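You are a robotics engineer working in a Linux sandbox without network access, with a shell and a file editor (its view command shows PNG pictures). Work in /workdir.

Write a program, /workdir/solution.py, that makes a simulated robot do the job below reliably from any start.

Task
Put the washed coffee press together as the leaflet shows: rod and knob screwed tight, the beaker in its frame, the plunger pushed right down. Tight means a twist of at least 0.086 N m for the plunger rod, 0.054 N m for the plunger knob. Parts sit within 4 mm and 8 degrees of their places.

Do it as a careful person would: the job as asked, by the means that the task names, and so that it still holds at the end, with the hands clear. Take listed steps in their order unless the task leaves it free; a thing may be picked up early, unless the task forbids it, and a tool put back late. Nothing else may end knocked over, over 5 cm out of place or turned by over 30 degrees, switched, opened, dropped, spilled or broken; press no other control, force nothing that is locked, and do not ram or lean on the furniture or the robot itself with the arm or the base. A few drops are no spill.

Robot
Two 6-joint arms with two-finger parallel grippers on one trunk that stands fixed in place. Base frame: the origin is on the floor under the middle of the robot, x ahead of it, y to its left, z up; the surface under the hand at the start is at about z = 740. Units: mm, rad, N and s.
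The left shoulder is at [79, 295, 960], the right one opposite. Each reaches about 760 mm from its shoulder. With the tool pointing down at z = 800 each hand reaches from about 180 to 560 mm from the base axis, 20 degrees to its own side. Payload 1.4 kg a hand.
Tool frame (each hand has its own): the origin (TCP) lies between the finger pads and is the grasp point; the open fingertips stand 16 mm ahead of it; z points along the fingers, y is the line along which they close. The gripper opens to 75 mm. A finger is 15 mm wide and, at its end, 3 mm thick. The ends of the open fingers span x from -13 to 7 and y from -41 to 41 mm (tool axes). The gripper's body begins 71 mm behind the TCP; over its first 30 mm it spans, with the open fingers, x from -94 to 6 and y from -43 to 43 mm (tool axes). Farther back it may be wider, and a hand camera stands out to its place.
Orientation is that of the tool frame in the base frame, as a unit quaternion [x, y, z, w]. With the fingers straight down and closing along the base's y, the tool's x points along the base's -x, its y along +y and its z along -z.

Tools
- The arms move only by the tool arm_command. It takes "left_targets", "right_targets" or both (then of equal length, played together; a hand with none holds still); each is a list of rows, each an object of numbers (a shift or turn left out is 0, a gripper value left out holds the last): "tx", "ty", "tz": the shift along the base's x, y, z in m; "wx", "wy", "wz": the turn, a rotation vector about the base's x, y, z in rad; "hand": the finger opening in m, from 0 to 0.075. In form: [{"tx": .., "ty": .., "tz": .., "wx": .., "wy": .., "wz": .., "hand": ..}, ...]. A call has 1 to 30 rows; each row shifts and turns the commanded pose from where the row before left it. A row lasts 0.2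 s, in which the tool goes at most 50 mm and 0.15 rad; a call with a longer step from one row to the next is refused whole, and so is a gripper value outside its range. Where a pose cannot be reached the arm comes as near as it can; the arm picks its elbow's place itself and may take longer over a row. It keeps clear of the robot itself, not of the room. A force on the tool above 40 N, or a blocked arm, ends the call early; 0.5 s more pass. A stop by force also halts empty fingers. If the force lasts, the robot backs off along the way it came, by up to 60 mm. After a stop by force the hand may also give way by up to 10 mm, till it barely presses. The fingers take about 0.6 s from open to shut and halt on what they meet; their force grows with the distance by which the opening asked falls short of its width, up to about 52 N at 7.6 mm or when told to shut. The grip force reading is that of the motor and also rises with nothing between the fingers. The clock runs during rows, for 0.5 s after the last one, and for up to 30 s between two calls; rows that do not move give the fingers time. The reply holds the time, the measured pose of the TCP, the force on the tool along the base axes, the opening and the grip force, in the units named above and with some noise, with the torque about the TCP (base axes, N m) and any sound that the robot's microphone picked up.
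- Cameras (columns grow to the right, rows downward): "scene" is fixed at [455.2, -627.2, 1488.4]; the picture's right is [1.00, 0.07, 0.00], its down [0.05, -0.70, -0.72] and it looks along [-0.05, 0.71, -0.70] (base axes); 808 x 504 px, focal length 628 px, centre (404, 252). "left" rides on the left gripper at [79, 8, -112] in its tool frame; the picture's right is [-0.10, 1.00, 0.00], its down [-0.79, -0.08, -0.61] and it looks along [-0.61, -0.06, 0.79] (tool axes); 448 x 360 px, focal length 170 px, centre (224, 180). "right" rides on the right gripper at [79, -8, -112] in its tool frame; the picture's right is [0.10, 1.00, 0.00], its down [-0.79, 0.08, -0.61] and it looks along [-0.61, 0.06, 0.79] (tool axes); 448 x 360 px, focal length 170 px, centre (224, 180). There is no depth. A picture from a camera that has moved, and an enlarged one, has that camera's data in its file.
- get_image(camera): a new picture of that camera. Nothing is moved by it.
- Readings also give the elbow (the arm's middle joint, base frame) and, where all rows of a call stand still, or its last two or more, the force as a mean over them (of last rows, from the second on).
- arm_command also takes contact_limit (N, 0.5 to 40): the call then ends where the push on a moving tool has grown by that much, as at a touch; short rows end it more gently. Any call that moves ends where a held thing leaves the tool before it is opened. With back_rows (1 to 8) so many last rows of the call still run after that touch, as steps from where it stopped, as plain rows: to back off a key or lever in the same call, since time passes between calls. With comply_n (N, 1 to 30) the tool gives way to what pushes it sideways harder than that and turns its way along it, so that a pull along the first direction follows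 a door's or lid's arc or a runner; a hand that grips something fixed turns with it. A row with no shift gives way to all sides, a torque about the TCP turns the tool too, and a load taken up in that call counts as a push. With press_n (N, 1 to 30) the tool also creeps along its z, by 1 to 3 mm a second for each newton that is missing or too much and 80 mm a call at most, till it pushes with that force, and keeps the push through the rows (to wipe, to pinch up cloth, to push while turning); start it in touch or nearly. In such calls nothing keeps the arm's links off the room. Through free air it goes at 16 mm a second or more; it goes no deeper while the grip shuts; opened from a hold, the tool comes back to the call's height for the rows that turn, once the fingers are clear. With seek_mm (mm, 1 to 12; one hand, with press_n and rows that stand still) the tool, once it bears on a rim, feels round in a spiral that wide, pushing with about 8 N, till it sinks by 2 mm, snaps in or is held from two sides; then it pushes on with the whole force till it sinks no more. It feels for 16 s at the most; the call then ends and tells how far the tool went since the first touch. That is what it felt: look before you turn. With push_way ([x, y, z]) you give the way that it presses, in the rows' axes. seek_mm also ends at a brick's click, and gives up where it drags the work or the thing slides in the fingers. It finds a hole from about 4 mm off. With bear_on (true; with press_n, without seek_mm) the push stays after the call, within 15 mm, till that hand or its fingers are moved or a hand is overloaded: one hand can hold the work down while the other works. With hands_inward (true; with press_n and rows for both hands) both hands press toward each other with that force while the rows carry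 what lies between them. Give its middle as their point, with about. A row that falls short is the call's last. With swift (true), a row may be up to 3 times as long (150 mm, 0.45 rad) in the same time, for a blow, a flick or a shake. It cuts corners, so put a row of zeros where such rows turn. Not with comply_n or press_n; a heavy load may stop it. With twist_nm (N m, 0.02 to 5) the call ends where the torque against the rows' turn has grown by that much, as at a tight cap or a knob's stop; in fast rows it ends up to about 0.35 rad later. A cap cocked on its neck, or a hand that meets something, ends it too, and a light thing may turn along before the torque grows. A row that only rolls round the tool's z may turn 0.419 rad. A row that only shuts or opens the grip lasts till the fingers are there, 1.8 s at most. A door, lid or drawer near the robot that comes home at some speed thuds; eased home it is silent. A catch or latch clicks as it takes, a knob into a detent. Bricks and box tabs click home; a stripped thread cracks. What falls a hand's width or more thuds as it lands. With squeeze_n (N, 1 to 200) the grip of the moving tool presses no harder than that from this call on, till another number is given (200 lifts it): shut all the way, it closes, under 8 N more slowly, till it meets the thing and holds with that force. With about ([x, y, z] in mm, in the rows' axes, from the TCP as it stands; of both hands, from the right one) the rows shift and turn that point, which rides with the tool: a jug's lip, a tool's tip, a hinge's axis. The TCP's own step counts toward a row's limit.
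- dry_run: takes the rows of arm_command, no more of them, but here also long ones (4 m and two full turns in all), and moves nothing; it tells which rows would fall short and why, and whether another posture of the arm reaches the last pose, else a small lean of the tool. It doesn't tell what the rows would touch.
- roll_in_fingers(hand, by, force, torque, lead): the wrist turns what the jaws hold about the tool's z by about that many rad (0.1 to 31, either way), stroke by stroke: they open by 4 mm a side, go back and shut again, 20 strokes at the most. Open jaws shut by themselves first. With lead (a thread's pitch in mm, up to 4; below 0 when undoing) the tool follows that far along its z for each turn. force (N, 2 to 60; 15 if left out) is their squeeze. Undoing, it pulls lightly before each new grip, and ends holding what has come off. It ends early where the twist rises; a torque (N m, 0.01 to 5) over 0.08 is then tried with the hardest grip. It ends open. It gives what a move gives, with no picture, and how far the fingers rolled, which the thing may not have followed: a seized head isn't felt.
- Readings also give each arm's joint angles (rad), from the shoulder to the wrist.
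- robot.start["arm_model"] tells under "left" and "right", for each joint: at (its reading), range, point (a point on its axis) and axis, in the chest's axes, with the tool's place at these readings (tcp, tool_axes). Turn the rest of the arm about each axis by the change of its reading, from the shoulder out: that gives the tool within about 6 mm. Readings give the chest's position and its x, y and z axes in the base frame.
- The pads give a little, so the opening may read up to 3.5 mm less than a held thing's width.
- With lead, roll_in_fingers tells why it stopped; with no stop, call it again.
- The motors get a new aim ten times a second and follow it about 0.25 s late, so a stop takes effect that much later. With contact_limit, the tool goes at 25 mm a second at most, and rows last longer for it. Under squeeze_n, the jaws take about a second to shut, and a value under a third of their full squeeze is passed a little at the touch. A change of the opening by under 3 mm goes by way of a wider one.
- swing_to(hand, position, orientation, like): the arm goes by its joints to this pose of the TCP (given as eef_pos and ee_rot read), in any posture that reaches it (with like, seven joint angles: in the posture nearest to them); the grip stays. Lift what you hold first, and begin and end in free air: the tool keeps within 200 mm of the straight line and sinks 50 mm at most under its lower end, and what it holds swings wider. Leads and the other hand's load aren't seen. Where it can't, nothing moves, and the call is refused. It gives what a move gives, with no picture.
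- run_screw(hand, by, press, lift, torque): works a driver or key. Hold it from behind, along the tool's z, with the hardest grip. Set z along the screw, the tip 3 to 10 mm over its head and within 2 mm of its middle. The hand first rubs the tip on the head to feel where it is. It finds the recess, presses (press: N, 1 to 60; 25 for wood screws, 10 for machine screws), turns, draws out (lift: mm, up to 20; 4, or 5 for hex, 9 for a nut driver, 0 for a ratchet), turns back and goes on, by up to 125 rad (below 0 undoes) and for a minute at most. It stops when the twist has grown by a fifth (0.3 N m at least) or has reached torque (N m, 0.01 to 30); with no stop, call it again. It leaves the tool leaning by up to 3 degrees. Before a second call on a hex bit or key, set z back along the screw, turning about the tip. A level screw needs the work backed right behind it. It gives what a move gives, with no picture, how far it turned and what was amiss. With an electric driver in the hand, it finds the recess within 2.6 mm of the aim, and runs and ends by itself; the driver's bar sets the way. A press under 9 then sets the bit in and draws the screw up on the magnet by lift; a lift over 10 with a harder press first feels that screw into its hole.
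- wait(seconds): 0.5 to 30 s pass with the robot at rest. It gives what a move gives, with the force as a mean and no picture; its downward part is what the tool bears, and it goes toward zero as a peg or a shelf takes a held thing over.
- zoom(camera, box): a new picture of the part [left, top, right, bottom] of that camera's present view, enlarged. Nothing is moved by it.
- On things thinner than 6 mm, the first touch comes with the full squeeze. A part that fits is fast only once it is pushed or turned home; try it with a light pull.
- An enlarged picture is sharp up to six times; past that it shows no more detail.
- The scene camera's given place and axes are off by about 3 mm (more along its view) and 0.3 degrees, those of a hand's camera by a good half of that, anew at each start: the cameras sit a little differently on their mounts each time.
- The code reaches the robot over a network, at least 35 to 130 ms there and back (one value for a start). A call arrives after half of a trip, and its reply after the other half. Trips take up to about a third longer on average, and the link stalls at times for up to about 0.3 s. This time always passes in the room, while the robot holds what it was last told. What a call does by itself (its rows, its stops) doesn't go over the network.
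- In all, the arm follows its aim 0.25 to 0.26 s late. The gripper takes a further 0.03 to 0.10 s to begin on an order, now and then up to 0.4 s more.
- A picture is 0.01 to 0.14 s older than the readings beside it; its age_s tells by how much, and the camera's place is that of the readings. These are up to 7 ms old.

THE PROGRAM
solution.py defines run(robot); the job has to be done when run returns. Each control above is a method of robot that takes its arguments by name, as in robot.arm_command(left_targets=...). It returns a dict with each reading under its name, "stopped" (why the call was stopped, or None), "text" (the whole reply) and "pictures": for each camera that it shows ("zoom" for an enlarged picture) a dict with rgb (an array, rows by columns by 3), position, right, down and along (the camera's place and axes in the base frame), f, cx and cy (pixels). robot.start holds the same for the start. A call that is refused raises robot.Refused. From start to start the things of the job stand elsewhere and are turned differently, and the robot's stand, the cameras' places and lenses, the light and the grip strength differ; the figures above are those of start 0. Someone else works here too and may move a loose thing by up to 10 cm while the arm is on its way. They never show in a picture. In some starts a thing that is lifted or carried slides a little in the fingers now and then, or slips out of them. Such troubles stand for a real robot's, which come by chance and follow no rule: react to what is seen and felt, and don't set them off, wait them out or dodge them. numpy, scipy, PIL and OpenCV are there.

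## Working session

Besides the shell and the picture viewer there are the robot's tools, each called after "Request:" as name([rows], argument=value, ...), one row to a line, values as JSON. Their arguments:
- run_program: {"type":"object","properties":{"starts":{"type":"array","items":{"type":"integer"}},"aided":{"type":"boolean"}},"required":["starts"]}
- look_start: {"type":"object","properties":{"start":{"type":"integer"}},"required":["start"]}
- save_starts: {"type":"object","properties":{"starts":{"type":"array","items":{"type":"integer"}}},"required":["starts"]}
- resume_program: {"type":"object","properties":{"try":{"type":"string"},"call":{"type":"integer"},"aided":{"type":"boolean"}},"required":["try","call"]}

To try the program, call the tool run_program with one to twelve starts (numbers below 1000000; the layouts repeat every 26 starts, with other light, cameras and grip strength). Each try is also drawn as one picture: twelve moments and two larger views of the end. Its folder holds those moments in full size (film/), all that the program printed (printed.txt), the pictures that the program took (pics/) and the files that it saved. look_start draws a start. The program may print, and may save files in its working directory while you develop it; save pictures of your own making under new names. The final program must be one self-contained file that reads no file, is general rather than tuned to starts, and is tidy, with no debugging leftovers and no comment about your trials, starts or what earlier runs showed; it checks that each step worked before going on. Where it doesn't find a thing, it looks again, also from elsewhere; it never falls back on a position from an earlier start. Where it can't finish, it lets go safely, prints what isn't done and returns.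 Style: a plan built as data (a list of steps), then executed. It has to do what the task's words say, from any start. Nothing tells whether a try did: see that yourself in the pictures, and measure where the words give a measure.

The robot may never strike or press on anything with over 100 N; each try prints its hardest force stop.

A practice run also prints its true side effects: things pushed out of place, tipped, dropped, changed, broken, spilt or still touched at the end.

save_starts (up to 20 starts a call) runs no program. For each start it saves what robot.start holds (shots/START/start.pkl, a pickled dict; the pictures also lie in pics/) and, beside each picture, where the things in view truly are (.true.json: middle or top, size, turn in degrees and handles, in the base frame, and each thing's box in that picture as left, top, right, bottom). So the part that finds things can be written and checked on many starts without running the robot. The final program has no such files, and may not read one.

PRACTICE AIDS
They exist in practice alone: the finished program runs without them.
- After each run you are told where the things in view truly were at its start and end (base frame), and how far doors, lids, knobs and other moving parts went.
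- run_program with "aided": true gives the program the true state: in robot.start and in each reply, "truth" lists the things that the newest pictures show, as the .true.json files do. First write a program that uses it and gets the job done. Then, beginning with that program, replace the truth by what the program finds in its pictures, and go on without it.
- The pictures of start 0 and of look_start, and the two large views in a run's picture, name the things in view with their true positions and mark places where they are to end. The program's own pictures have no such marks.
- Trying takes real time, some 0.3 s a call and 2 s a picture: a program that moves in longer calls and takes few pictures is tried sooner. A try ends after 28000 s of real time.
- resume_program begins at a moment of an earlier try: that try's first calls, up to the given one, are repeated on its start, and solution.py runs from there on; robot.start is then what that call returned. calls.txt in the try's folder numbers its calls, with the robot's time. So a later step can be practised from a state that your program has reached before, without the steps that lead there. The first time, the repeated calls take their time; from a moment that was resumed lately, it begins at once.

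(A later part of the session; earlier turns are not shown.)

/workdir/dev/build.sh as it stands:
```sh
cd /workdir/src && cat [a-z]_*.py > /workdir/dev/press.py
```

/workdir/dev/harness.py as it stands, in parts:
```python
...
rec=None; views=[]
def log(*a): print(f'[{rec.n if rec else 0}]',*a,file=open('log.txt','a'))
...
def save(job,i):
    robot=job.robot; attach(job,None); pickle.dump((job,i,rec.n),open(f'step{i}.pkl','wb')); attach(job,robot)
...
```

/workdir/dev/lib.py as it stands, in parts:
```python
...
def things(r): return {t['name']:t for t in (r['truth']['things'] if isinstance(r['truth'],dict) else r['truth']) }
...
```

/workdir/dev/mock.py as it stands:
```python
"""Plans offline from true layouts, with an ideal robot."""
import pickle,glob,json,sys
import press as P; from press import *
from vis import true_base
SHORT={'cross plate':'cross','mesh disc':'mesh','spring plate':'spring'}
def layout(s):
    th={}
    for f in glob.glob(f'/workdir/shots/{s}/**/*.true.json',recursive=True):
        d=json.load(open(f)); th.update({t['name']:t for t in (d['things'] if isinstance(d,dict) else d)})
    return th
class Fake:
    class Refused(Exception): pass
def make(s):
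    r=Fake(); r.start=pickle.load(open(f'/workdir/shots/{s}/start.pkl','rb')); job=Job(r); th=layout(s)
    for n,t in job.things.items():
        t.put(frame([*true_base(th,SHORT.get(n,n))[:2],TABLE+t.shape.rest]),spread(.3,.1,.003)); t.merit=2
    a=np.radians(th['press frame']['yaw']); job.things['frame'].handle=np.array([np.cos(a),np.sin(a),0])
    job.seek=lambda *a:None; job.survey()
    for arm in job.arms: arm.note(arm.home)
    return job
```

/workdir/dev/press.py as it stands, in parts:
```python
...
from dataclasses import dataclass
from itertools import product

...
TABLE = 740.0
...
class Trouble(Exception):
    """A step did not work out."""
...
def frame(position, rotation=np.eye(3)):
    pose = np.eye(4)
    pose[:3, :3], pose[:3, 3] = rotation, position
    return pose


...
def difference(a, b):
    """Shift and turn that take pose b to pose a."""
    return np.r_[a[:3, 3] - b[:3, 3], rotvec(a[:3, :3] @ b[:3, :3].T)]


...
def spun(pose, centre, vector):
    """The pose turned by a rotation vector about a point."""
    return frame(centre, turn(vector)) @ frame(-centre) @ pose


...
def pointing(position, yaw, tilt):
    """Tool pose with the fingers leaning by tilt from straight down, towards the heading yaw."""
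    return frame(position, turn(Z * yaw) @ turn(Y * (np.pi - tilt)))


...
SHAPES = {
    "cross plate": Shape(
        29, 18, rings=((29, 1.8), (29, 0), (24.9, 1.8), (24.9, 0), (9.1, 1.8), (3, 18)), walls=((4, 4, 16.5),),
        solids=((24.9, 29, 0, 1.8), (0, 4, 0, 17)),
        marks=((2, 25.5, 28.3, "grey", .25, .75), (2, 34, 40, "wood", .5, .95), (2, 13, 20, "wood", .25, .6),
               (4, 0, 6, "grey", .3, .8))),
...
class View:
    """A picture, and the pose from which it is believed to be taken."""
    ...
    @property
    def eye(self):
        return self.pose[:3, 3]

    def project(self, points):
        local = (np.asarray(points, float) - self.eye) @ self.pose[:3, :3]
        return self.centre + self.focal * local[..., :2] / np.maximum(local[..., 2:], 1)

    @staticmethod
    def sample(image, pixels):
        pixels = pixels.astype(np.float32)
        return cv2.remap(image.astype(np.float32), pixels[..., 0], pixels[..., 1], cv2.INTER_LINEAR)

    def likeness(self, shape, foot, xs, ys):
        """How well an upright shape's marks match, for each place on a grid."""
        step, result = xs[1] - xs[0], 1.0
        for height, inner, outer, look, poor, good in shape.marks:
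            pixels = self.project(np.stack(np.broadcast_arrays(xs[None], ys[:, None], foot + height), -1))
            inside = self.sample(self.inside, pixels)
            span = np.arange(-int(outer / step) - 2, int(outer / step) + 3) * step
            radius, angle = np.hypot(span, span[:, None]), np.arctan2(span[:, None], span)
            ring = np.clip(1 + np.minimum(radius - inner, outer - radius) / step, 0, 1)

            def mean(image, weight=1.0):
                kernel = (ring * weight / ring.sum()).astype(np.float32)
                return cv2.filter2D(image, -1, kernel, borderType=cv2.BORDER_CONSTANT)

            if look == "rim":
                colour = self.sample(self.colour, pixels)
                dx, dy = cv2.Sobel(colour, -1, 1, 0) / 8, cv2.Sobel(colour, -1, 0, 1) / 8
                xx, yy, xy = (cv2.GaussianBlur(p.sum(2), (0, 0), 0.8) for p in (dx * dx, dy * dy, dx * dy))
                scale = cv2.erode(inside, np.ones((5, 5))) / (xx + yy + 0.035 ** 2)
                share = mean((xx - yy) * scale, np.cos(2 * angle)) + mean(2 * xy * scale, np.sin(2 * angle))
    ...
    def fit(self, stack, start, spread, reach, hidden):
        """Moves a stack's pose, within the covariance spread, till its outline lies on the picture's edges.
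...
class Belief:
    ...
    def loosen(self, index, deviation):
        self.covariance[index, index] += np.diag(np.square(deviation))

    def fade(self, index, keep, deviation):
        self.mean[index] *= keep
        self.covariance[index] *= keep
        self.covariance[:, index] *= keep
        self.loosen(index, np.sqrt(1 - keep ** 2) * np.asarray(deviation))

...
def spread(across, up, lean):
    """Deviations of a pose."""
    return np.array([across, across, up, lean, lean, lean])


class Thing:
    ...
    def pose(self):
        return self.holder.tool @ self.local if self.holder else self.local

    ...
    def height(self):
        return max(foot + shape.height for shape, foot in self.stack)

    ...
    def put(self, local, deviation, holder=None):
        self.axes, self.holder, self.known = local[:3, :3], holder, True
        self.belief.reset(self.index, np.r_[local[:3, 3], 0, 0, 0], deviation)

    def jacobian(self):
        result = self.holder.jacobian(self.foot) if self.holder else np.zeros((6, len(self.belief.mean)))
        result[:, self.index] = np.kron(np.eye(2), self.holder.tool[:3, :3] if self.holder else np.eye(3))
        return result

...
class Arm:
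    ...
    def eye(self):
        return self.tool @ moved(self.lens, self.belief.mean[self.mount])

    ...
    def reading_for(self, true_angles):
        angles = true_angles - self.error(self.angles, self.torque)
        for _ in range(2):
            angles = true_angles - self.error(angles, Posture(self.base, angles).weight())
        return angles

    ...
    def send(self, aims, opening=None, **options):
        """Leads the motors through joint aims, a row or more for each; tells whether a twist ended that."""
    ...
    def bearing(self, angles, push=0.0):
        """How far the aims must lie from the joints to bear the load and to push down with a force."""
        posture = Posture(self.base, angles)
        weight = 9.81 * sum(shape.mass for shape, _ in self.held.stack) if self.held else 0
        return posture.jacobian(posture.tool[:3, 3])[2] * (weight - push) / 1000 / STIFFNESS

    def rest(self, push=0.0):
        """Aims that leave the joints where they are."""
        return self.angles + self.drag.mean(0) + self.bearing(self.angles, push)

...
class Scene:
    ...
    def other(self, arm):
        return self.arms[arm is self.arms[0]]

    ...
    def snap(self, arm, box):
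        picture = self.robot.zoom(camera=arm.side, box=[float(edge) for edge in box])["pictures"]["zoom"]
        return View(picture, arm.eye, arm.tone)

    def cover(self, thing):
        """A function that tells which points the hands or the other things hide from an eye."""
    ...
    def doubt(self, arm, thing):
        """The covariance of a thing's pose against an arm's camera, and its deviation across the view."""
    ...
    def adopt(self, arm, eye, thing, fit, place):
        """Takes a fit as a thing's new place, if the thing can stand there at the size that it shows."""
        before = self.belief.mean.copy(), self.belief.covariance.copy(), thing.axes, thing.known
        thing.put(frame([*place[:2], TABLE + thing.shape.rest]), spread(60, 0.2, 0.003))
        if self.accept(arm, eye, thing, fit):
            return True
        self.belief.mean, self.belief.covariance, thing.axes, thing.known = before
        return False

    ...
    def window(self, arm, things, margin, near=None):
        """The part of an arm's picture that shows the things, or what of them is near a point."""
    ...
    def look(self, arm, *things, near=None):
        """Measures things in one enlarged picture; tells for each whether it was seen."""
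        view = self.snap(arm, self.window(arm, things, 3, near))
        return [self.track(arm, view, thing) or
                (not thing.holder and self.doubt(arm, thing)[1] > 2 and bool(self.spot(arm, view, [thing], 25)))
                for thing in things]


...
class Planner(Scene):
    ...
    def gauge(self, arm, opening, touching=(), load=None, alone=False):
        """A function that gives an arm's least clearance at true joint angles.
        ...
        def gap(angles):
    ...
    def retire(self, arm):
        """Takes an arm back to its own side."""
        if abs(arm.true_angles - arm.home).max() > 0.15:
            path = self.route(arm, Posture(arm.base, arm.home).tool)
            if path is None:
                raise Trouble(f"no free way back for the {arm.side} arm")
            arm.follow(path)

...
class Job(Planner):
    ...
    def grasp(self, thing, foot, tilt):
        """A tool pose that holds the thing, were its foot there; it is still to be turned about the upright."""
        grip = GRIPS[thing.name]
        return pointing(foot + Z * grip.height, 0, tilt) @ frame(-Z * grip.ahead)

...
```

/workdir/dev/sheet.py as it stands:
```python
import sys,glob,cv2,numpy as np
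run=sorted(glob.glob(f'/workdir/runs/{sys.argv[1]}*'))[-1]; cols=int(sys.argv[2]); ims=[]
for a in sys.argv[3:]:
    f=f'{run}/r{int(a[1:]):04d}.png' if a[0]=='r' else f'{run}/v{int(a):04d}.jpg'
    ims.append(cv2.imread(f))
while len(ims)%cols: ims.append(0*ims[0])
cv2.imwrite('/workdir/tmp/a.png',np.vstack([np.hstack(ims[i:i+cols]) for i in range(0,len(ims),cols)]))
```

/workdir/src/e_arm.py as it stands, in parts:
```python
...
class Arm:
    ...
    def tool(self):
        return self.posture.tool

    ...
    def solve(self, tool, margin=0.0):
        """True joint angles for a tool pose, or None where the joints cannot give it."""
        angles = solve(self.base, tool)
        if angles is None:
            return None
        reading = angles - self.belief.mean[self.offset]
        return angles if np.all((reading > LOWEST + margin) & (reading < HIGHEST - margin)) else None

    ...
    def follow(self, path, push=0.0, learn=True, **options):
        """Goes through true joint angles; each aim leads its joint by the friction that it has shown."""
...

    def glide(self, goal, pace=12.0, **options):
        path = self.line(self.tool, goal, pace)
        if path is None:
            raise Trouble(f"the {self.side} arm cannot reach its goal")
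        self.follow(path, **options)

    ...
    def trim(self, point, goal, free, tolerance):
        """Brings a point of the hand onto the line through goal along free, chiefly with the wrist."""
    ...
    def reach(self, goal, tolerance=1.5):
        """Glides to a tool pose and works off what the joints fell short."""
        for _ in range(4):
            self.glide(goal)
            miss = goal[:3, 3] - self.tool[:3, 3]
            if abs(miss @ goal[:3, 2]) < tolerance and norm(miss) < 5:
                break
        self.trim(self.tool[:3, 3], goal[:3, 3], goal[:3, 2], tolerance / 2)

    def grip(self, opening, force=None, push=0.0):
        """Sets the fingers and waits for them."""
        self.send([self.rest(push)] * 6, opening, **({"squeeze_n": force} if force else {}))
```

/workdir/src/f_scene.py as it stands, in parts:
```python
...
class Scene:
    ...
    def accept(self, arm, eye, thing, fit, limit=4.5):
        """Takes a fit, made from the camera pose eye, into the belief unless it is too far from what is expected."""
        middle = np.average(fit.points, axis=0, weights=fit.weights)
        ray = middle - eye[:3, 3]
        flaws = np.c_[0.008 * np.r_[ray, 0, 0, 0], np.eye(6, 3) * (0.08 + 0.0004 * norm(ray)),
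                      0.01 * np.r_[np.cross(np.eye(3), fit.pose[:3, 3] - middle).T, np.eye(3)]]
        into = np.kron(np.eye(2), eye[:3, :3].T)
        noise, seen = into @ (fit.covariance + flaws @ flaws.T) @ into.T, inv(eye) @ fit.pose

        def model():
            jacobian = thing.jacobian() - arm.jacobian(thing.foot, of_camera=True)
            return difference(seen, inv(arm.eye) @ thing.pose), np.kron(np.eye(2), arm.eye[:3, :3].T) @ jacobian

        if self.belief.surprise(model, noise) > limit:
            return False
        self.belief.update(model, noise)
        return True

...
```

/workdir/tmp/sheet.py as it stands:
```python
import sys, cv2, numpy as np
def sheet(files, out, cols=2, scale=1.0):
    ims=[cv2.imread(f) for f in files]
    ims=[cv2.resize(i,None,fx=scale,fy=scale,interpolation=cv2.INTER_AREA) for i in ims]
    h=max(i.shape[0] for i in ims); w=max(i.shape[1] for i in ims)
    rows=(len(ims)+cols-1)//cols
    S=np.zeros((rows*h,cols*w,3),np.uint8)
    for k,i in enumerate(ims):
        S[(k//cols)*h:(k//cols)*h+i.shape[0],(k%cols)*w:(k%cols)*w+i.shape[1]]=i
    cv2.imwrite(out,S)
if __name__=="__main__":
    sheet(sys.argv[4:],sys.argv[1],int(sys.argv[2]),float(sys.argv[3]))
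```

View /workdir/runs/019_start4/film.png

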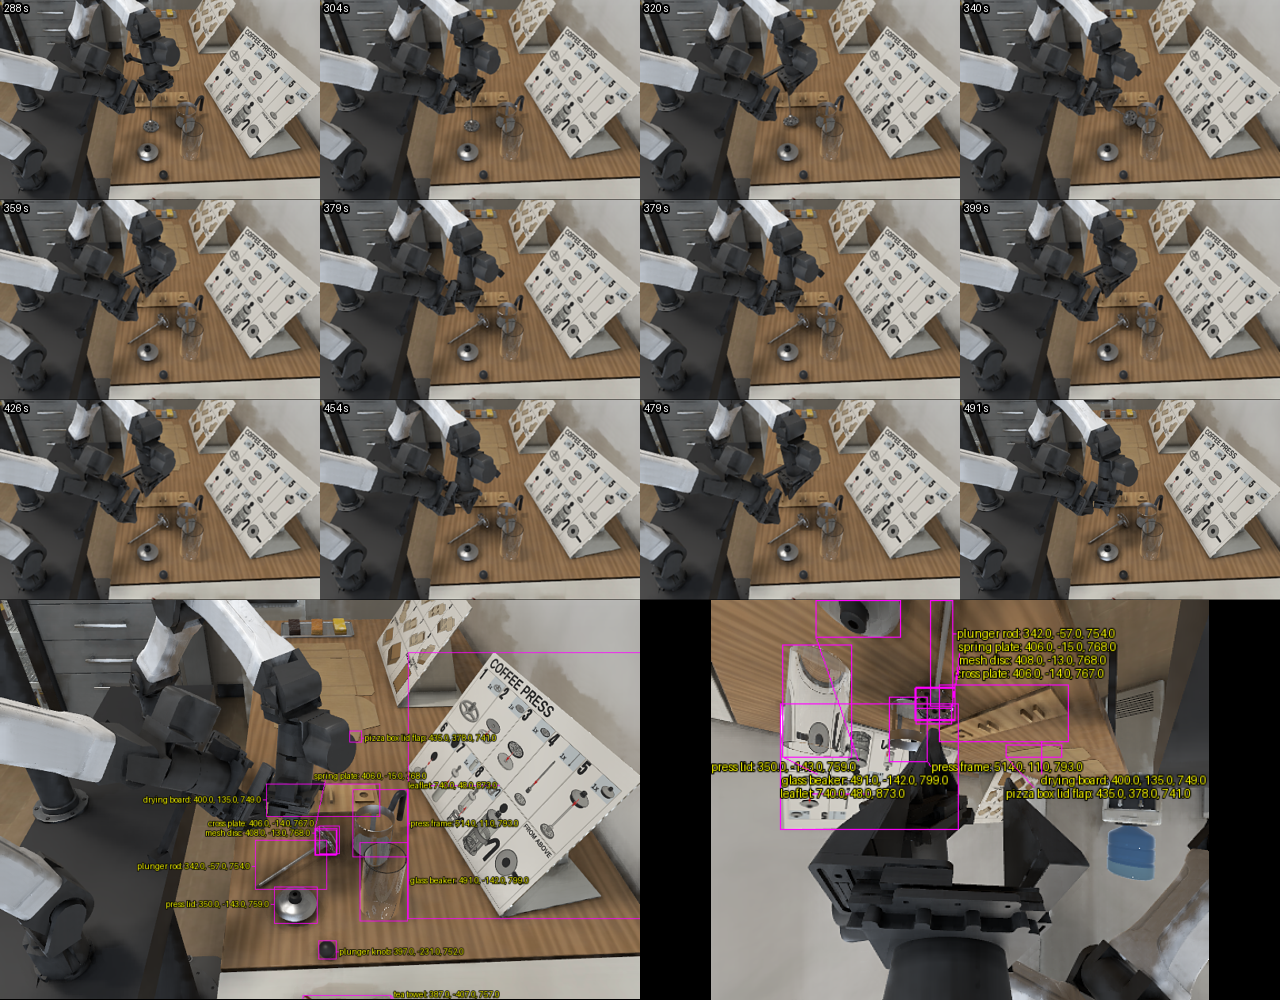

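```bash
cd /workdir; python3 - <<'E'
p='src/d_belief.py'; s=open(p).read()
s=s.replace('''    def fade(self''','''    def copy(self, source, index):
        self.mean[index] = self.mean[source]
        self.covariance[index] = self.covariance[source]
        self.covariance[:, index] = self.covariance[:, source]

    def fade(self''')
s=s.replace('''    def jacobian(self):
        result = self.holder.jacobian''','''    def stand(self, place, deviation):
        """Takes it to stand upright on its support, about at a place."""
        self.put(frame([*place[:2], TABLE + self.shape.rest]), spread(deviation, 0.2, 0.003))

    def mount(self, base, height, deviation):
        """Takes it to sit on the axis of a standing thing, about at a height."""
        self.axes, self.holder, self.known = base.axes, None, True
        self.belief.copy(base.index, self.index)
        self.belief.mean[self.index][:3] += base.axis * height
        self.belief.loosen(self.index, deviation)

    def jacobian(self):
        result = self.holder.jacobian''')
open(p,'w').write(s)
p='src/f_scene.py'; s=open(p).read()
s=s.replace("thing.put(frame([*place[:2], TABLE + thing.shape.rest]), spread(60, 0.2, 0.003))","thing.stand(place, 60)")
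open(p,'w').write(s)
p='src/e_arm.py'; s=open(p).read()
s=s.replace('''                break
        self.trim(self.tool''','''                break
        if norm(miss) > 10:
            raise Trouble(f"the {self.side} arm falls short of its goal")
        self.trim(self.tool''')
s=s.replace('''    def glide(self''','''    def arc(self, start, centre, angle):
        """True joint angles along a tool pose's turn about the upright through centre, as far as they reach."""
        turns = np.linspace(0, angle, int(abs(angle) / 0.11) + 3)[1:]
        return list(takewhile(lambda angles: angles is not None, (self.solve(spun(start, centre, Z * by), -0.06) for by in turns)))

    def glide(self''')
open(p,'w').write(s)
p='src/a_geometry.py'; s=open(p).read()
s=s.replace("from itertools import product","from itertools import product, takewhile")
open(p,'w').write(s)
p='src/g_plan.py'; s=open(p).read()
s=s.replace('''    @staticmethod
    def raised(''','''    @staticmethod
    def sweep(arm, tool, centre, gap):
        """The longest clear clockwise stroke of a tool pose about the upright through centre, as (angle, first pose)."""
        radial = np.arctan2(*(centre - arm.base)[1::-1]) + np.arctan2(tool[0, 1], tool[1, 1])
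        best, first = (0.0, None), None
        for swing in np.linspace(1.6, -1.6, 17):
            angles = arm.solve(spun(tool, centre, Z * (radial + swing)), 0.06)
            if angles is None or angles[2] < 0.8 or gap(angles) < 8:
                first = None
                continue
            first = swing if first is None else first
            if first - swing > best[0]:
                best = first - swing, spun(tool, centre, Z * (radial + first))
        return best

    @staticmethod
    def raised(''')
open(p,'w').write(s)
E
sh dev/build.sh
cat > solution.py <<'E'
import sys; sys.path.insert(0,'/workdir/dev')
import harness as H, hooks
from press import *
def tr():
    T=H.rec.truth; return [(T[k]['centre'],T[k]['yaw'],T[k]['tilt']) for k in ('cross plate','plunger rod')]
def heading(t): return -np.arctan2(t[0,1],t[1,1])
def extra(job):
    rod,base=job.things['rod'],job.things['cross plate']; arm=rod.holder; w=job.other(arm); H.VERBOSE=False
    base.parts={'cross plate':0,'mesh disc':2.1,'spring plate':3.2}
    arm.grip(22); arm.held=None; h=14
    base.stand(base.foot,3); rod.mount(base,h,spread(.2,2,.005)); job.retire(w)
    for k in range(14):
        base.stand(base.foot,2); rod.mount(base,h,spread(.2,1.5,.005)); ok=job.look(arm,base,rod,near=rod.foot)
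        if not all(ok): break
        h=(rod.foot-base.foot)[2]
        ang,goal=job.sweep(arm,job.grasp(rod,rod.foot,.26),rod.foot,job.gauge(arm,22,[rod,base]))
        back=(heading(goal)-heading(arm.tool)+.5)%(2*np.pi)-.5
        arm.follow(arm.arc(spun(goal,rod.foot,-Z*back),rod.foot,back)); job.look(arm,base,rod,near=rod.foot); arm.reach(goal)
        arm.grip(0,45); arm.grip(0,45,8); job.look(arm,base,near=rod.foot); t0=tr()
        arm.follow(arm.arc(arm.tool,rod.foot,-ang),8,learn=False); r=H.rec.last; job.snap(arm,job.window(arm,[base],6))
        H.log('STROKE',k,'h %.1f ang %.1f'%(h,ang),r['left_wrist_force'],r['left_moment'],t0,tr())
        arm.grip(22); H.save(job,f's{k}')
def run(robot): H.run(robot,'/workdir/runs/018_start4/stepturned.pkl',3,extra)
E
```

```text
(no output)
```

Request:
resume_program(try="018_start4", call=199, aided=true)

```text
start 4: the program ran to its end; ended at 327 s after 13 calls; force stops 0; side effects: press rod is still touched; picture: runs/020_start4/film.png
truly, at the start (base frame, mm): cross plate middle [367.0, -20.0, 749.0], turned -124.0 degrees; mesh disc middle [320.0, 136.0, 759.0], turned -90.0 degrees; spring plate middle [415.0, 135.0, 760.0], turned -90.0 degrees; press lid middle [350.0, -143.0, 759.0], turned -54.0 degrees; glass beaker middle [491.0, -142.0, 799.0], turned 106.0 degrees; press frame middle [513.0, 12.0, 793.0], turned 31.0 degrees; plunger rod middle [495.0, 135.0, 822.0], turned 180.0 degrees; plunger knob middle [397.0, -231.0, 752.0], turned -162.0 degrees; drying board middle [400.0, 135.0, 749.0], turned -90.0 degrees; pizza box lid flap middle [435.0, 378.0, 741.0], turned to 0.0 degrees (shut 90.0, open 0.0); tea towel middle [387.0, -407.0, 757.0]
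truly, at the end (base frame, mm): mesh disc middle [366.0, -13.0, 742.0], turned -160.0 degrees; spring plate middle [366.0, -13.0, 745.0], turned -134.0 degrees; press lid middle [350.0, -143.0, 759.0], turned -54.0 degrees; glass beaker middle [491.0, -142.0, 799.0], turned 106.0 degrees; press frame middle [513.0, 12.0, 793.0], turned 31.0 degrees; plunger rod middle [367.0, -14.0, 827.0], turned 75.0 degrees; plunger knob middle [397.0, -231.0, 752.0], turned -162.0 degrees; drying board middle [400.0, 135.0, 749.0], turned -90.0 degrees; tea towel middle [387.0, -407.0, 757.0]; leaflet middle [740.0, 48.0, 873.0], turned -79.0 degrees; pizza box lid flap middle [435.0, 378.0, 741.0], turned to 0.0 degrees (shut 90.0, open 0.0); yellow napkin middle [627.0, -411.0, 755.0]
truly, parts that move: pizza box lid flap turns from 90 (shut) to 0 (open) degrees: 0 at the start, 0 to 0 on the way, 0 at the end
Traceback (most recent call last):
  File "/workdir/dev/harness.py", line 68, in run
    if extra: extra(job)
              ~~~~~^^^^^
  File "solution.py", line 19, in extra
    arm.grip(0,45); arm.grip(0,45,8); job.look(arm,base,near=rod.foot); t0=tr()
                                                                           ~~^^
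  File "solution.py", line 5, in tr
    T=H.rec.truth; return [(T[k]['centre'],T[k]['yaw'],T[k]['tilt']) for k in ('cross plate','plunger rod')]
                            ~^^^
KeyError: 'cross plate'
```

```bash
cd /workdir; grep -v -e nudge -e grip -e glide -e rel runs/020_start4/log.txt | sed 's/\.0\b//g' | cut -c1-230
```

```text
[199] END
[212]    l cross  NO q0.61 n344 s4.9 sd1.3 
```

```bash
cd /workdir; sed -i "s/for k in ('cross plate','plunger rod')\]/for k in ('spring plate','plunger rod') if k in T]/; s/job.look(arm,base,near=rod.foot); t0/job.snap(arm,job.window(arm,[base],6)); t0/" solution.py
```

```text
(no output)
```

Request:
resume_program(try="018_start4", call=199, aided=true)

```text
start 4: the program ran to its end; ended at 337 s after 18 calls; force stops 0; side effects: none; picture: runs/021_start4/film.png
truly, at the start (base frame, mm): cross plate middle [367.0, -20.0, 749.0], turned -124.0 degrees; mesh disc middle [320.0, 136.0, 759.0], turned -90.0 degrees; spring plate middle [415.0, 135.0, 760.0], turned -90.0 degrees; press lid middle [350.0, -143.0, 759.0], turned -54.0 degrees; glass beaker middle [491.0, -142.0, 799.0], turned 106.0 degrees; press frame middle [513.0, 12.0, 793.0], turned 31.0 degrees; plunger rod middle [495.0, 135.0, 822.0], turned 180.0 degrees; plunger knob middle [397.0, -231.0, 752.0], turned -162.0 degrees; drying board middle [400.0, 135.0, 749.0], turned -90.0 degrees; pizza box lid flap middle [435.0, 378.0, 741.0], turned to 0.0 degrees (shut 90.0, open 0.0); tea towel middle [387.0, -407.0, 757.0]
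truly, at the end (base frame, mm): mesh disc middle [367.0, -15.0, 743.0], turned -162.0 degrees; spring plate middle [367.0, -15.0, 745.0], turned -135.0 degrees; press lid middle [350.0, -143.0, 759.0], turned -54.0 degrees; glass beaker middle [491.0, -142.0, 799.0], turned 106.0 degrees; press frame middle [513.0, 12.0, 793.0], turned 31.0 degrees; plunger rod middle [367.0, -15.0, 827.0], turned -105.0 degrees; plunger knob middle [397.0, -231.0, 752.0], turned -162.0 degrees; drying board middle [400.0, 135.0, 749.0], turned -90.0 degrees; tea towel middle [387.0, -407.0, 757.0]; leaflet middle [740.0, 48.0, 873.0], turned -79.0 degrees; pizza box lid flap middle [435.0, 378.0, 741.0], turned to 0.0 degrees (shut 90.0, open 0.0); yellow napkin middle [627.0, -411.0, 755.0]
truly, parts that move: pizza box lid flap turns from 90 (shut) to 0 (open) degrees: 0 at the start, 0 to 0 on the way, 0 at the end
```

```bash
cd /workdir; grep -v -e nudge -e grip -e glide -e rel runs/021_start4/log.txt | sed 's/\.0\b//g' | cut -c1-230
```

```text
[199] END
[215] STROKE 0 h 12.6 ang 3.2 [-0.2, -0.2, 8] [-0.04, 0.06, 0.09] [([367, -14, 745], -134, 0), ([367, -14, 827], 75, 0)] [([367, -15, 745], -135, 1), ([366, -16, 827], -105, 1)]
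[217]    l cross  NO q0.54 n345 s6.3 sd2.7 
[217]    spot l []
```

```bash
cd /workdir; cat > dev/t_res.py <<'E'
import sys,glob,pickle; sys.path.insert(0,'/workdir/dev')
from press import *
np.set_printoptions(precision=2,suppress=True,linewidth=200)
def load(run,n):
    job,side,pic=pickle.load(open(sorted(glob.glob(f'/workdir/runs/{run}*'))[-1]+f'/s{n:04d}.pkl','rb')); arm=job.arms[side=='right']
    for t in job.things.values(): t.shape=SHAPES[t.name]
    return job,arm,View(pic,arm.eye,arm.tone)
if __name__=='__main__':
  for a in sys.argv[2:]:
    run,n=a.split(':'); job,arm,v=load(run,int(n)); t=job.things[sys.argv[1]]
    cov,ac=job.doubt(arm,t); f=v.fit(t.stack,t.pose,4*cov+np.diag(spread(.5,.5,.005)**2),3,job.cover(t))
    R=np.kron(np.eye(2),v.pose[:3,:3].T); k=np.array([1,1,1,57,57,57])
    print(a,arm.side,'q%.2f'%f.quality,'res',R@difference(f.pose,t.pose)*k,'sd fit',np.sqrt(np.diag(R@f.covariance@R.T))*k,'sd prior',np.sqrt(np.diag(R@cov@R.T))*k,'dist %.0f'%norm(t.foot-v.eye))
E
python3 dev/t_res.py "cross plate" 017:175 017:178 017:181 017:182 021:203 021:205 021:217; ls runs/021_start4/s0*;  python3 dev/sheet.py 021 2 205 217
```

```text
017:175 left q0.54 res [ 2.74  1.4  -2.13  0.61  2.69 -1.94] sd fit [0.11 0.57 1.07 0.99 0.74 0.6 ] sd prior [1.57 1.68 1.13 0.27 0.32 0.29] dist 289
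017:178 right q0.52 res [ 3.34  3.14  1.22 -0.27  0.2   0.32] sd fit [0.05 0.44 0.65 0.22 0.26 0.21] sd prior [2.31 1.88 1.87 0.33 0.39 0.27] dist 306
017:181 right q0.51 res [ 0.06  0.56 -1.12  0.22 -0.47  0.07] sd fit [0.04 0.36 0.52 0.18 0.21 0.17] sd prior [0.19 0.45 0.63 0.16 0.28 0.2 ] dist 306
017:182 left q0.55 res [ 0.06  0.67 -1.55  0.65  1.77 -1.61] sd fit [0.05 0.22 0.42 0.4  0.3  0.24] sd prior [0.9  0.55 0.59 0.14 0.27 0.26] dist 271
runs/021_start4/s0202.pkl
runs/021_start4/s0205.pkl
runs/021_start4/s0212.pkl
runs/021_start4/s0215.pkl
runs/021_start4/s0217.pklTraceback (most recent call last):
  File "/workdir/dev/t_res.py", line 10, in <module>
    run,n=a.split(':'); job,arm,v=load(run,int(n)); t=job.things[sys.argv[1]]
                                  ~~~~^^^^^^^^^^^^
  File "/workdir/dev/t_res.py", line 5, in load
    job,side,pic=pickle.load(open(sorted(glob.glob(f'/workdir/runs/{run}*'))[-1]+f'/s{n:04d}.pkl','rb')); arm=job.arms[side=='right']
                             ~~~~^^^^^^^^^^^^^^^^^^^^^^^^^^^^^^^^^^^^^^^^^^^^^^^^^^^^^^^^^^^^^^^^^^^^^^
FileNotFoundError: [Errno 2] No such file or directory: '/workdir/runs/021_start4/s0203.pkl'
```

```bash
cd /workdir; python3 dev/t_res.py "cross plate" 021:202 021:205 021:217; python3 - <<'E'
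import cv2,numpy as np
a=[cv2.resize(cv2.imread(f),None,fx=2,fy=2,interpolation=cv2.INTER_CUBIC) for f in ('/workdir/runs/017_start4/v0182.jpg','/workdir/runs/021_start4/v0217.jpg')]
cv2.imwrite('/workdir/tmp/a.png',np.hstack(a))
E
```

```text
021:202 left q0.55 res [ 1.4  -0.44 -2.73 -0.51  1.68 -0.95] sd fit [0.05 0.22 0.46 0.44 0.35 0.28] sd prior [2.2  1.65 1.87 0.3  0.42 0.39] dist 259
021:205 left q0.61 res [-0.28  0.64 -0.1   0.45  1.18 -1.21] sd fit [0.05 0.21 0.43 0.38 0.3  0.25] sd prior [1.89 1.55 1.74 0.32 0.47 0.49] dist 255
021:217 left q0.55 res [ 2.05 -0.19 -1.98 -0.15  3.55 -2.17] sd fit [0.05 0.22 0.47 0.42 0.33 0.27] sd prior [2.66 1.78 2.2  0.32 0.43 0.46] dist 253
```

View /workdir/tmp/a.png

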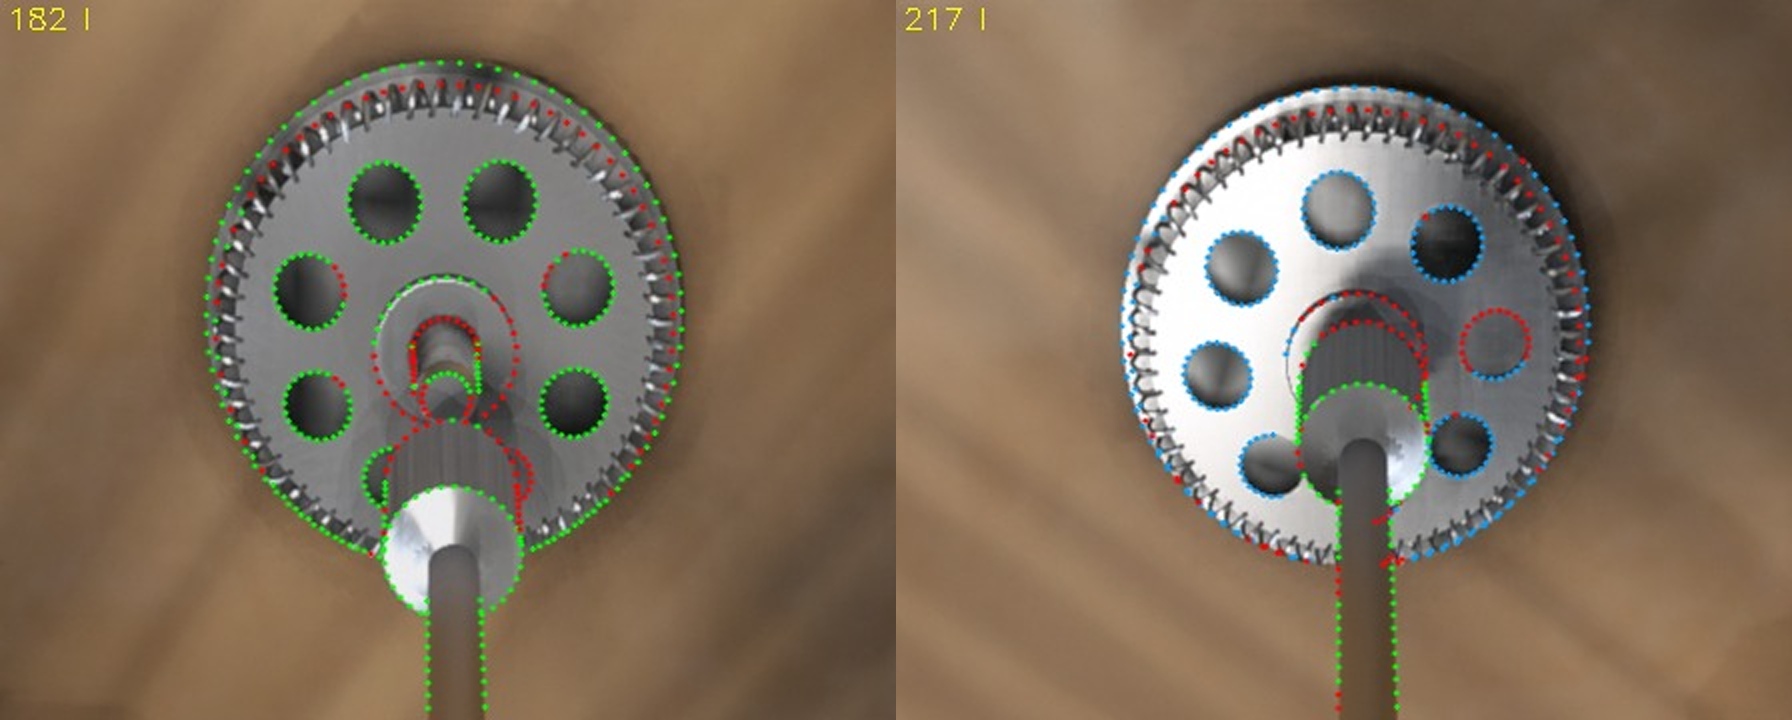

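```bash
cd /workdir; python3 - <<'E'
p='src/f_scene.py'; s=open(p).read()
s=s.replace('''        ray = middle - eye[:3, 3]
        flaws''','''        ray, lean = middle - eye[:3, 3], 0.006 + 0.8 / max(np.ptp(fit.points @ fit.pose[:3, 2]), 25)
        flaws''').replace("0.01 * np.r_[np.cross(np.eye(3), fit.pose","lean * np.r_[np.cross(np.eye(3), fit.pose")
open(p,'w').write(s)
E
sh dev/build.sh
```

```text
(no output)
```

Request:
resume_program(try="018_start4", call=199, aided=true)

```text
start 4: the program ran to its end; ended at 677 s after 196 calls; force stops 0; side effects: none; picture: runs/022_start4/film.png
truly, at the start (base frame, mm): cross plate middle [367.0, -20.0, 749.0], turned -124.0 degrees; mesh disc middle [320.0, 136.0, 759.0], turned -90.0 degrees; spring plate middle [415.0, 135.0, 760.0], turned -90.0 degrees; press lid middle [350.0, -143.0, 759.0], turned -54.0 degrees; glass beaker middle [491.0, -142.0, 799.0], turned 106.0 degrees; press frame middle [513.0, 12.0, 793.0], turned 31.0 degrees; plunger rod middle [495.0, 135.0, 822.0], turned 180.0 degrees; plunger knob middle [397.0, -231.0, 752.0], turned -162.0 degrees; drying board middle [400.0, 135.0, 749.0], turned -90.0 degrees; pizza box lid flap middle [435.0, 378.0, 741.0], turned to 0.0 degrees (shut 90.0, open 0.0); tea towel middle [387.0, -407.0, 757.0]
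truly, at the end (base frame, mm): mesh disc middle [371.0, -28.0, 743.0], turned 160.0 degrees; spring plate middle [371.0, -28.0, 745.0], turned -174.0 degrees; press lid middle [350.0, -143.0, 759.0], turned -54.0 degrees; glass beaker middle [491.0, -142.0, 799.0], turned 106.0 degrees; press frame middle [513.0, 12.0, 793.0], turned 31.0 degrees; plunger rod middle [371.0, -29.0, 821.0], turned 89.0 degrees; plunger knob middle [397.0, -231.0, 752.0], turned -162.0 degrees; drying board middle [400.0, 135.0, 749.0], turned -90.0 degrees; tea towel middle [387.0, -407.0, 757.0]; leaflet middle [740.0, 48.0, 873.0], turned -79.0 degrees; yellow napkin middle [627.0, -411.0, 755.0]
truly, parts that move: pizza box lid flap turns from 90 (shut) to 0 (open) degrees: 0 at the start, 0 to 0 on the way, 0 at the end
```

```bash
cd /workdir; grep -v -e nudge -e grip -e glide -e rel runs/022_start4/log.txt | sed 's/\.0\b//g' | cut -c1-230
```

```text
[199] END
[212] STROKE 0 h 12.8 ang 3.2 [2.7, -2.2, 8] [-0.03, 0.09, 0.06] [([366, -13, 745], -134, 0), ([366, -13, 827], 75, 0)] [([366, -13, 745], -135, 1), ([366, -15, 827], -105, 1)]
[227] STROKE 1 h 11.7 ang 3.2 [4, -3.1, 8] [-0.04, 0.13, 0.09] [([366, -13, 745], -135, 0), ([367, -14, 827], -105, 0)] [([367, -14, 745], -137, 0), ([366, -15, 826], 75, 1)]
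[242] STROKE 2 h 11.1 ang 3.2 [4.6, -3.7, 9.6] [-0.04, 0.12, 0.03] [([367, -14, 745], -137, 0), ([368, -15, 826], 75, 0)] [([367, -15, 745], -138, 1), ([367, -16, 826], -105, 1)]
[257] STROKE 3 h 10.8 ang 3.2 [-0.7, 1.4, 8.7] [-0.07, 0.06, 0.04] [([367, -15, 745], -138, 0), ([368, -16, 826], -105, 0)] [([367, -15, 745], -140, 0), ([367, -16, 825], 75, 0)]
[273] STROKE 4 h 10.6 ang 3.2 [2.6, -1.9, 8] [0, 0.13, 0.04] [([367, -15, 745], -140, 0), ([368, -16, 825], 75, 0)] [([367, -16, 745], -141, 0), ([367, -17, 825], -105, 1)]
[286] STROKE 5 h 9.9 ang 3.2 [1.4, -3.4, 7.7] [-0.01, 0.05, 0.04] [([368, -16, 745], -141, 0), ([368, -17, 825], -105, 0)] [([368, -17, 745], -143, 0), ([368, -18, 824], 76, 0)]
[301] STROKE 6 h 9.6 ang 3.2 [-1, 0.1, 7.5] [-0.05, 0.02, 0.05] [([368, -17, 745], -143, 0), ([368, -17, 824], 76, 0)] [([368, -17, 745], -144, 0), ([369, -18, 824], -103, 0)]
[315] STROKE 7 h 9.3 ang 3.2 [1.3, -1.8, 8.5] [-0.02, 0.05, 0.04] [([368, -17, 745], -144, 0), ([369, -18, 824], -103, 0)] [([369, -17, 745], -146, 0), ([369, -18, 823], 78, 0)]
[329] STROKE 8 h 8.8 ang 3.2 [5, -5.2, 10.1] [-0.02, 0.09, 0.07] [([369, -17, 745], -146, 0), ([369, -18, 823], 78, 0)] [([369, -18, 745], -147, 0), ([370, -19, 823], -101, 0)]
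[343] STROKE 9 h 8.4 ang 3.2 [-1.2, -0.1, 7] [-0.07, 0.05, 0.04] [([370, -18, 745], -147, 0), ([370, -19, 823], -100, 0)] [([370, -18, 745], -148, 0), ([370, -19, 822], 81, 0)]
[356] STROKE 10 h 8.1 ang 3.2 [-1.2, 2.3, 6.5] [-0.09, 0.01, -0.02] [([370, -18, 745], -148, 0), ([370, -19, 822], 81, 0)] [([370, -19, 745], -149, 0), ([370, -20, 822], -97, 0)]
[368] STROKE 11 h 7.5 ang 3.2 [1.6, -1.7, 10.3] [0.02, -0.01, 0.09] [([370, -19, 745], -149, 0), ([370, -20, 822], -97, 0)] [([370, -23, 745], 172, 0), ([370, -24, 821], 85, 0)]
[381] STROKE 12 h 7.5 ang 3.2 [-1.5, 2.4, 6.3] [0.04, 0.02, 0.1] [([370, -24, 745], 172, 0), ([370, -24, 821], 85, 0)] [([372, -27, 745], 3, 0), ([372, -26, 821], -93, 0)]
[394] STROKE 13 h 6.3 ang 3.2 [-2, -0.4, 7.3] [-0.09, 0.11, 0.11] [([372, -28, 745], 3, 0), ([372, -27, 821], -93, 0)] [([371, -28, 745], -174, 0), ([371, -29, 821], 89, 0)]
```

```bash
cd /workdir; tail -3 runs/022_start4/log.txt | cut -c1-80; cat > solution.py <<'E'
import sys; sys.path.insert(0,'/workdir/dev')
import harness as H, hooks
from press import *
def tr():
    T=H.rec.truth; return [(T[k]['centre'],T[k]['yaw'],T[k]['tilt']) for k in ('spring plate','plunger rod') if k in T]
def heading(t): return -np.arctan2(t[0,1],t[1,1])
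def extra(job):
    rod,base=job.things['rod'],job.things['cross plate']; arm=rod.holder or job.arms[0]; H.VERBOSE=False; h=7
    for push in (None,8,15,24,None):
        base.stand(base.foot,3); rod.mount(base,h,spread(.2,.3,.005)); ok=job.look(arm,base,rod,near=rod.foot)
        ang,goal=job.sweep(arm,job.grasp(rod,rod.foot,.26),rod.foot,job.gauge(arm,22,[rod,base]))
        goal=spun(goal,rod.foot,-Z*.9)
        back=(heading(goal)-heading(arm.tool)+.5)%(2*np.pi)-.5
        arm.follow(arm.arc(spun(goal,rod.foot,-Z*back),rod.foot,back)); job.look(arm,base,rod,near=rod.foot); arm.reach(goal)
        if push: arm.grip(0,60); arm.grip(0,60,push)
        t0=tr(); path=[arm.reading_for(a) for a in arm.arc(arm.tool,rod.foot,-1.3)]; out=[]; last=arm.angles
        for i in range(0,len(path)-1,2):
            aims=[]
            for a in path[i:i+2]:
                aims.append(a+np.where(a>last,arm.drag[0],arm.drag[1])+arm.bearing(a,push or 0)); last=a
            arm.send(aims); r=H.rec.last; out.append((r['left_moment'][2],r['left_wrist_force'][2],(arm.aim-arm.angles)[5]*10))
        job.snap(arm,job.window(arm,[base],6)); o=np.array(out)
        H.log('PUSH',push,'Mz',o[:,0].round(2).tolist(),'lag',o[:,2].round(2).tolist(),'F %.1f'%o[:,1].mean(),r['left_grasp_force'],t0,tr())
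        arm.send([arm.rest()]*3); arm.grip(22)
def run(robot): H.run(robot,'/workdir/runs/022_start4/steps13.pkl',3,extra)
E
```

```text
[390]  grip l 0 -> 4.8
[394] STROKE 13 h 6.3 ang 3.2 [-2.0, -0.4, 7.3] [-0.09, 0.11, 0.11] [([372.0, -2
[395]  grip l 22 -> 21.7
```

Request:
resume_program(try="022_start4", call=395, aided=true)

```text
start 4: the program ran to its end; ended at 781 s after 84 calls; force stops 0; side effects: none; picture: runs/023_start4/film.png
truly, at the start (base frame, mm): cross plate middle [367.0, -20.0, 749.0], turned -124.0 degrees; mesh disc middle [320.0, 136.0, 759.0], turned -90.0 degrees; spring plate middle [415.0, 135.0, 760.0], turned -90.0 degrees; press lid middle [350.0, -143.0, 759.0], turned -54.0 degrees; glass beaker middle [491.0, -142.0, 799.0], turned 106.0 degrees; press frame middle [513.0, 12.0, 793.0], turned 31.0 degrees; plunger rod middle [495.0, 135.0, 822.0], turned 180.0 degrees; plunger knob middle [397.0, -231.0, 752.0], turned -162.0 degrees; drying board middle [400.0, 135.0, 749.0], turned -90.0 degrees; pizza box lid flap middle [435.0, 378.0, 741.0], turned to 0.0 degrees (shut 90.0, open 0.0); tea towel middle [387.0, -407.0, 757.0]
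truly, at the end (base frame, mm): mesh disc middle [365.0, -20.0, 743.0], turned 16.0 degrees; spring plate middle [365.0, -20.0, 745.0], turned 42.0 degrees; press lid middle [350.0, -143.0, 759.0], turned -54.0 degrees; glass beaker middle [491.0, -142.0, 799.0], turned 106.0 degrees; press frame middle [513.0, 12.0, 793.0], turned 31.0 degrees; plunger rod middle [365.0, -20.0, 821.0], turned -62.0 degrees; plunger knob middle [397.0, -231.0, 752.0], turned -162.0 degrees; drying board middle [400.0, 135.0, 749.0], turned -90.0 degrees; tea towel middle [387.0, -407.0, 757.0]; leaflet middle [740.0, 48.0, 873.0], turned -79.0 degrees; pizza box lid flap middle [435.0, 378.0, 741.0], turned to 0.0 degrees (shut 90.0, open 0.0); yellow napkin middle [627.0, -411.0, 755.0]
truly, parts that move: pizza box lid flap turns from 90 (shut) to 0 (open) degrees: 0 at the start, 0 to 0 on the way, 0 at the end
```

```bash
cd /workdir; grep -v -e nudge -e grip -e glide -e rel runs/023_start4/log.txt | sed 's/\.0\b//g' | cut -c1-330
```

```text
[395] END
[408] PUSH None Mz [0.09, 0.09, 0.1, 0.1, 0.13, 0.09] lag [0.37, 0.36, 0.37, 0.35, 0.38, 0.38] F -1 0.1 [([372, -27, 745], -174, 0), ([372, -27, 821], 89, 0)] [([372, -27, 745], -174, 0), ([372, -27, 821], 89, 0)]
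[426] PUSH 8 Mz [0.16, 0.12, 0.15, 0.19, 0.22, 0.2] lag [0.44, 0.46, 0.39, 0.42, 0.44, 0.43] F 7.9 58.4 [([372, -27, 745], -174, 0), ([372, -28, 821], 89, 0)] [([376, -26, 745], 125, 0), ([376, -27, 821], 27, 0)]
[444] PUSH 15 Mz [0.23, 0.22, 0.22, 0.25, 0.26, 0.28] lag [0.53, 0.55, 0.52, 0.49, 0.55, 0.4] F 14 59.6 [([376, -25, 745], 125, 0), ([376, -26, 821], 28, 0)] [([381, -28, 745], 81, 0), ([380, -28, 821], -22, 0)]
[462] PUSH 24 Mz [0.18, 0.2, 0.19, 0.23, 0.21, 0.2] lag [0.51, 0.51, 0.46, 0.56, 0.53, 0.52] F 23.9 58.7 [([380, -31, 745], 81, 0), ([379, -30, 821], -22, 0)] [([365, -21, 746], 42, 1), ([366, -19, 822], -62, 1)]
[465]    l cross  NO q0.40 n398 s-1 sd3.3 
[465]    spot l []
[465]    l rod NO q0.23 n87 s-1 sd3.3 
[465]    spot l []
[467]    l cross  NO q0.43 n373 s5.4 sd3.3 
[467]    spot l []
[467]    l rod NO q0.20 n106 s-1 sd3.3 
[467]    spot l []
[477] PUSH None Mz [0.1, 0.12, 0.11, 0.11, 0.14, 0.12] lag [0.4, 0.42, 0.37, 0.39, 0.38, 0.36] F -0.5 0.1 [([365, -20, 745], 42, 0), ([365, -20, 821], -62, 0)] [([365, -20, 745], 42, 0), ([365, -20, 821], -62, 0)]
```

```bash
cd /workdir; cat > /tmp/t.py <<'E'
import sys; sys.path.insert(0,'/workdir/dev')
from mock import *
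job=make(4); arm=job.arms[0]
for z in (880,908):
  for tilt in (.26,.4,.55):
    print(z,tilt,[(d,round(job.sweep(arm,pointing(arm.base*[1,1,0]+[d,0,z],0,tilt)@frame(-Z*6),arm.base*[1,1,0]+[d,0,z],lambda a:99)[0],1)) for d in range(300,620,30)])
print('side grasp headings (deg about radial) by distance')
for d in range(330,720,40):
    ok=[int(np.degrees(s)) for s in np.radians(np.arange(0,100,5)) if all(arm.solve(pointing(arm.base*[1,1,0]+[d,0,z],s,1.27),.05) is not None for z in (825,870,925))]
    print(d,ok[:1],ok[-1:], np.degrees(solve(arm.base,pointing(arm.base*[1,1,0]+[d,0,825],0,1.27))).round())
E
python3 /tmp/t.py | sed 's/np.float64//g'
```

```text
880 0.26 [(300, (3.2)), (330, (3.2)), (360, (3.2)), (390, (3.2)), (420, (3.2)), (450, (3.2)), (480, (3.2)), (510, 0.0), (540, 0.0), (570, 0.0), (600, 0.0)]
880 0.4 [(300, (3.2)), (330, (3.2)), (360, (3.2)), (390, (3.2)), (420, (3.2)), (450, (3.2)), (480, (2.8)), (510, (2.0)), (540, (0.4)), (570, 0.0), (600, 0.0)]
880 0.55 [(300, (3.2)), (330, (3.2)), (360, (3.2)), (390, (3.2)), (420, (3.2)), (450, (3.2)), (480, (2.8)), (510, (2.4)), (540, (1.6)), (570, (0.8)), (600, 0.0)]
908 0.26 [(300, (3.2)), (330, (3.2)), (360, (3.2)), (390, (3.2)), (420, (3.2)), (450, (3.2)), (480, (2.4)), (510, 0.0), (540, 0.0), (570, 0.0), (600, 0.0)]
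908 0.4 [(300, (3.2)), (330, (3.2)), (360, (3.2)), (390, (3.2)), (420, (3.2)), (450, (2.8)), (480, (2.8)), (510, (1.6)), (540, 0.0), (570, 0.0), (600, 0.0)]
908 0.55 [(300, (3.2)), (330, (3.2)), (360, (3.2)), (390, (3.2)), (420, (3.2)), (450, (2.8)), (480, (2.8)), (510, (2.0)), (540, (1.6)), (570, (0.4)), (600, 0.0)]
side grasp headings (deg about radial) by distance
330 [35] [55] [  0.  31. 172. -96.  -0.   0.]
370 [20] [59] [  0.  29. 163. -86.  -0.   0.]
410 [0] [59] [  0.  31. 154. -78.  -0.   0.]
450 [0] [59] [  0.  33. 145. -71.  -0.   0.]
490 [0] [65] [  0.  37. 135. -64.  -0.   0.]
530 [0] [65] [  0.  41. 124. -58.  -0.   0.]
570 [0] [65] [  0.  46. 113. -51.  -0.   0.]
610 [0] [59] [  0.  51. 101. -45.  -0.   0.]
650 [0] [50] [  0.  57.  87. -37.  -0.   0.]
690 [0] [40] [  0.  65.  71. -28.  -0.   0.]
```

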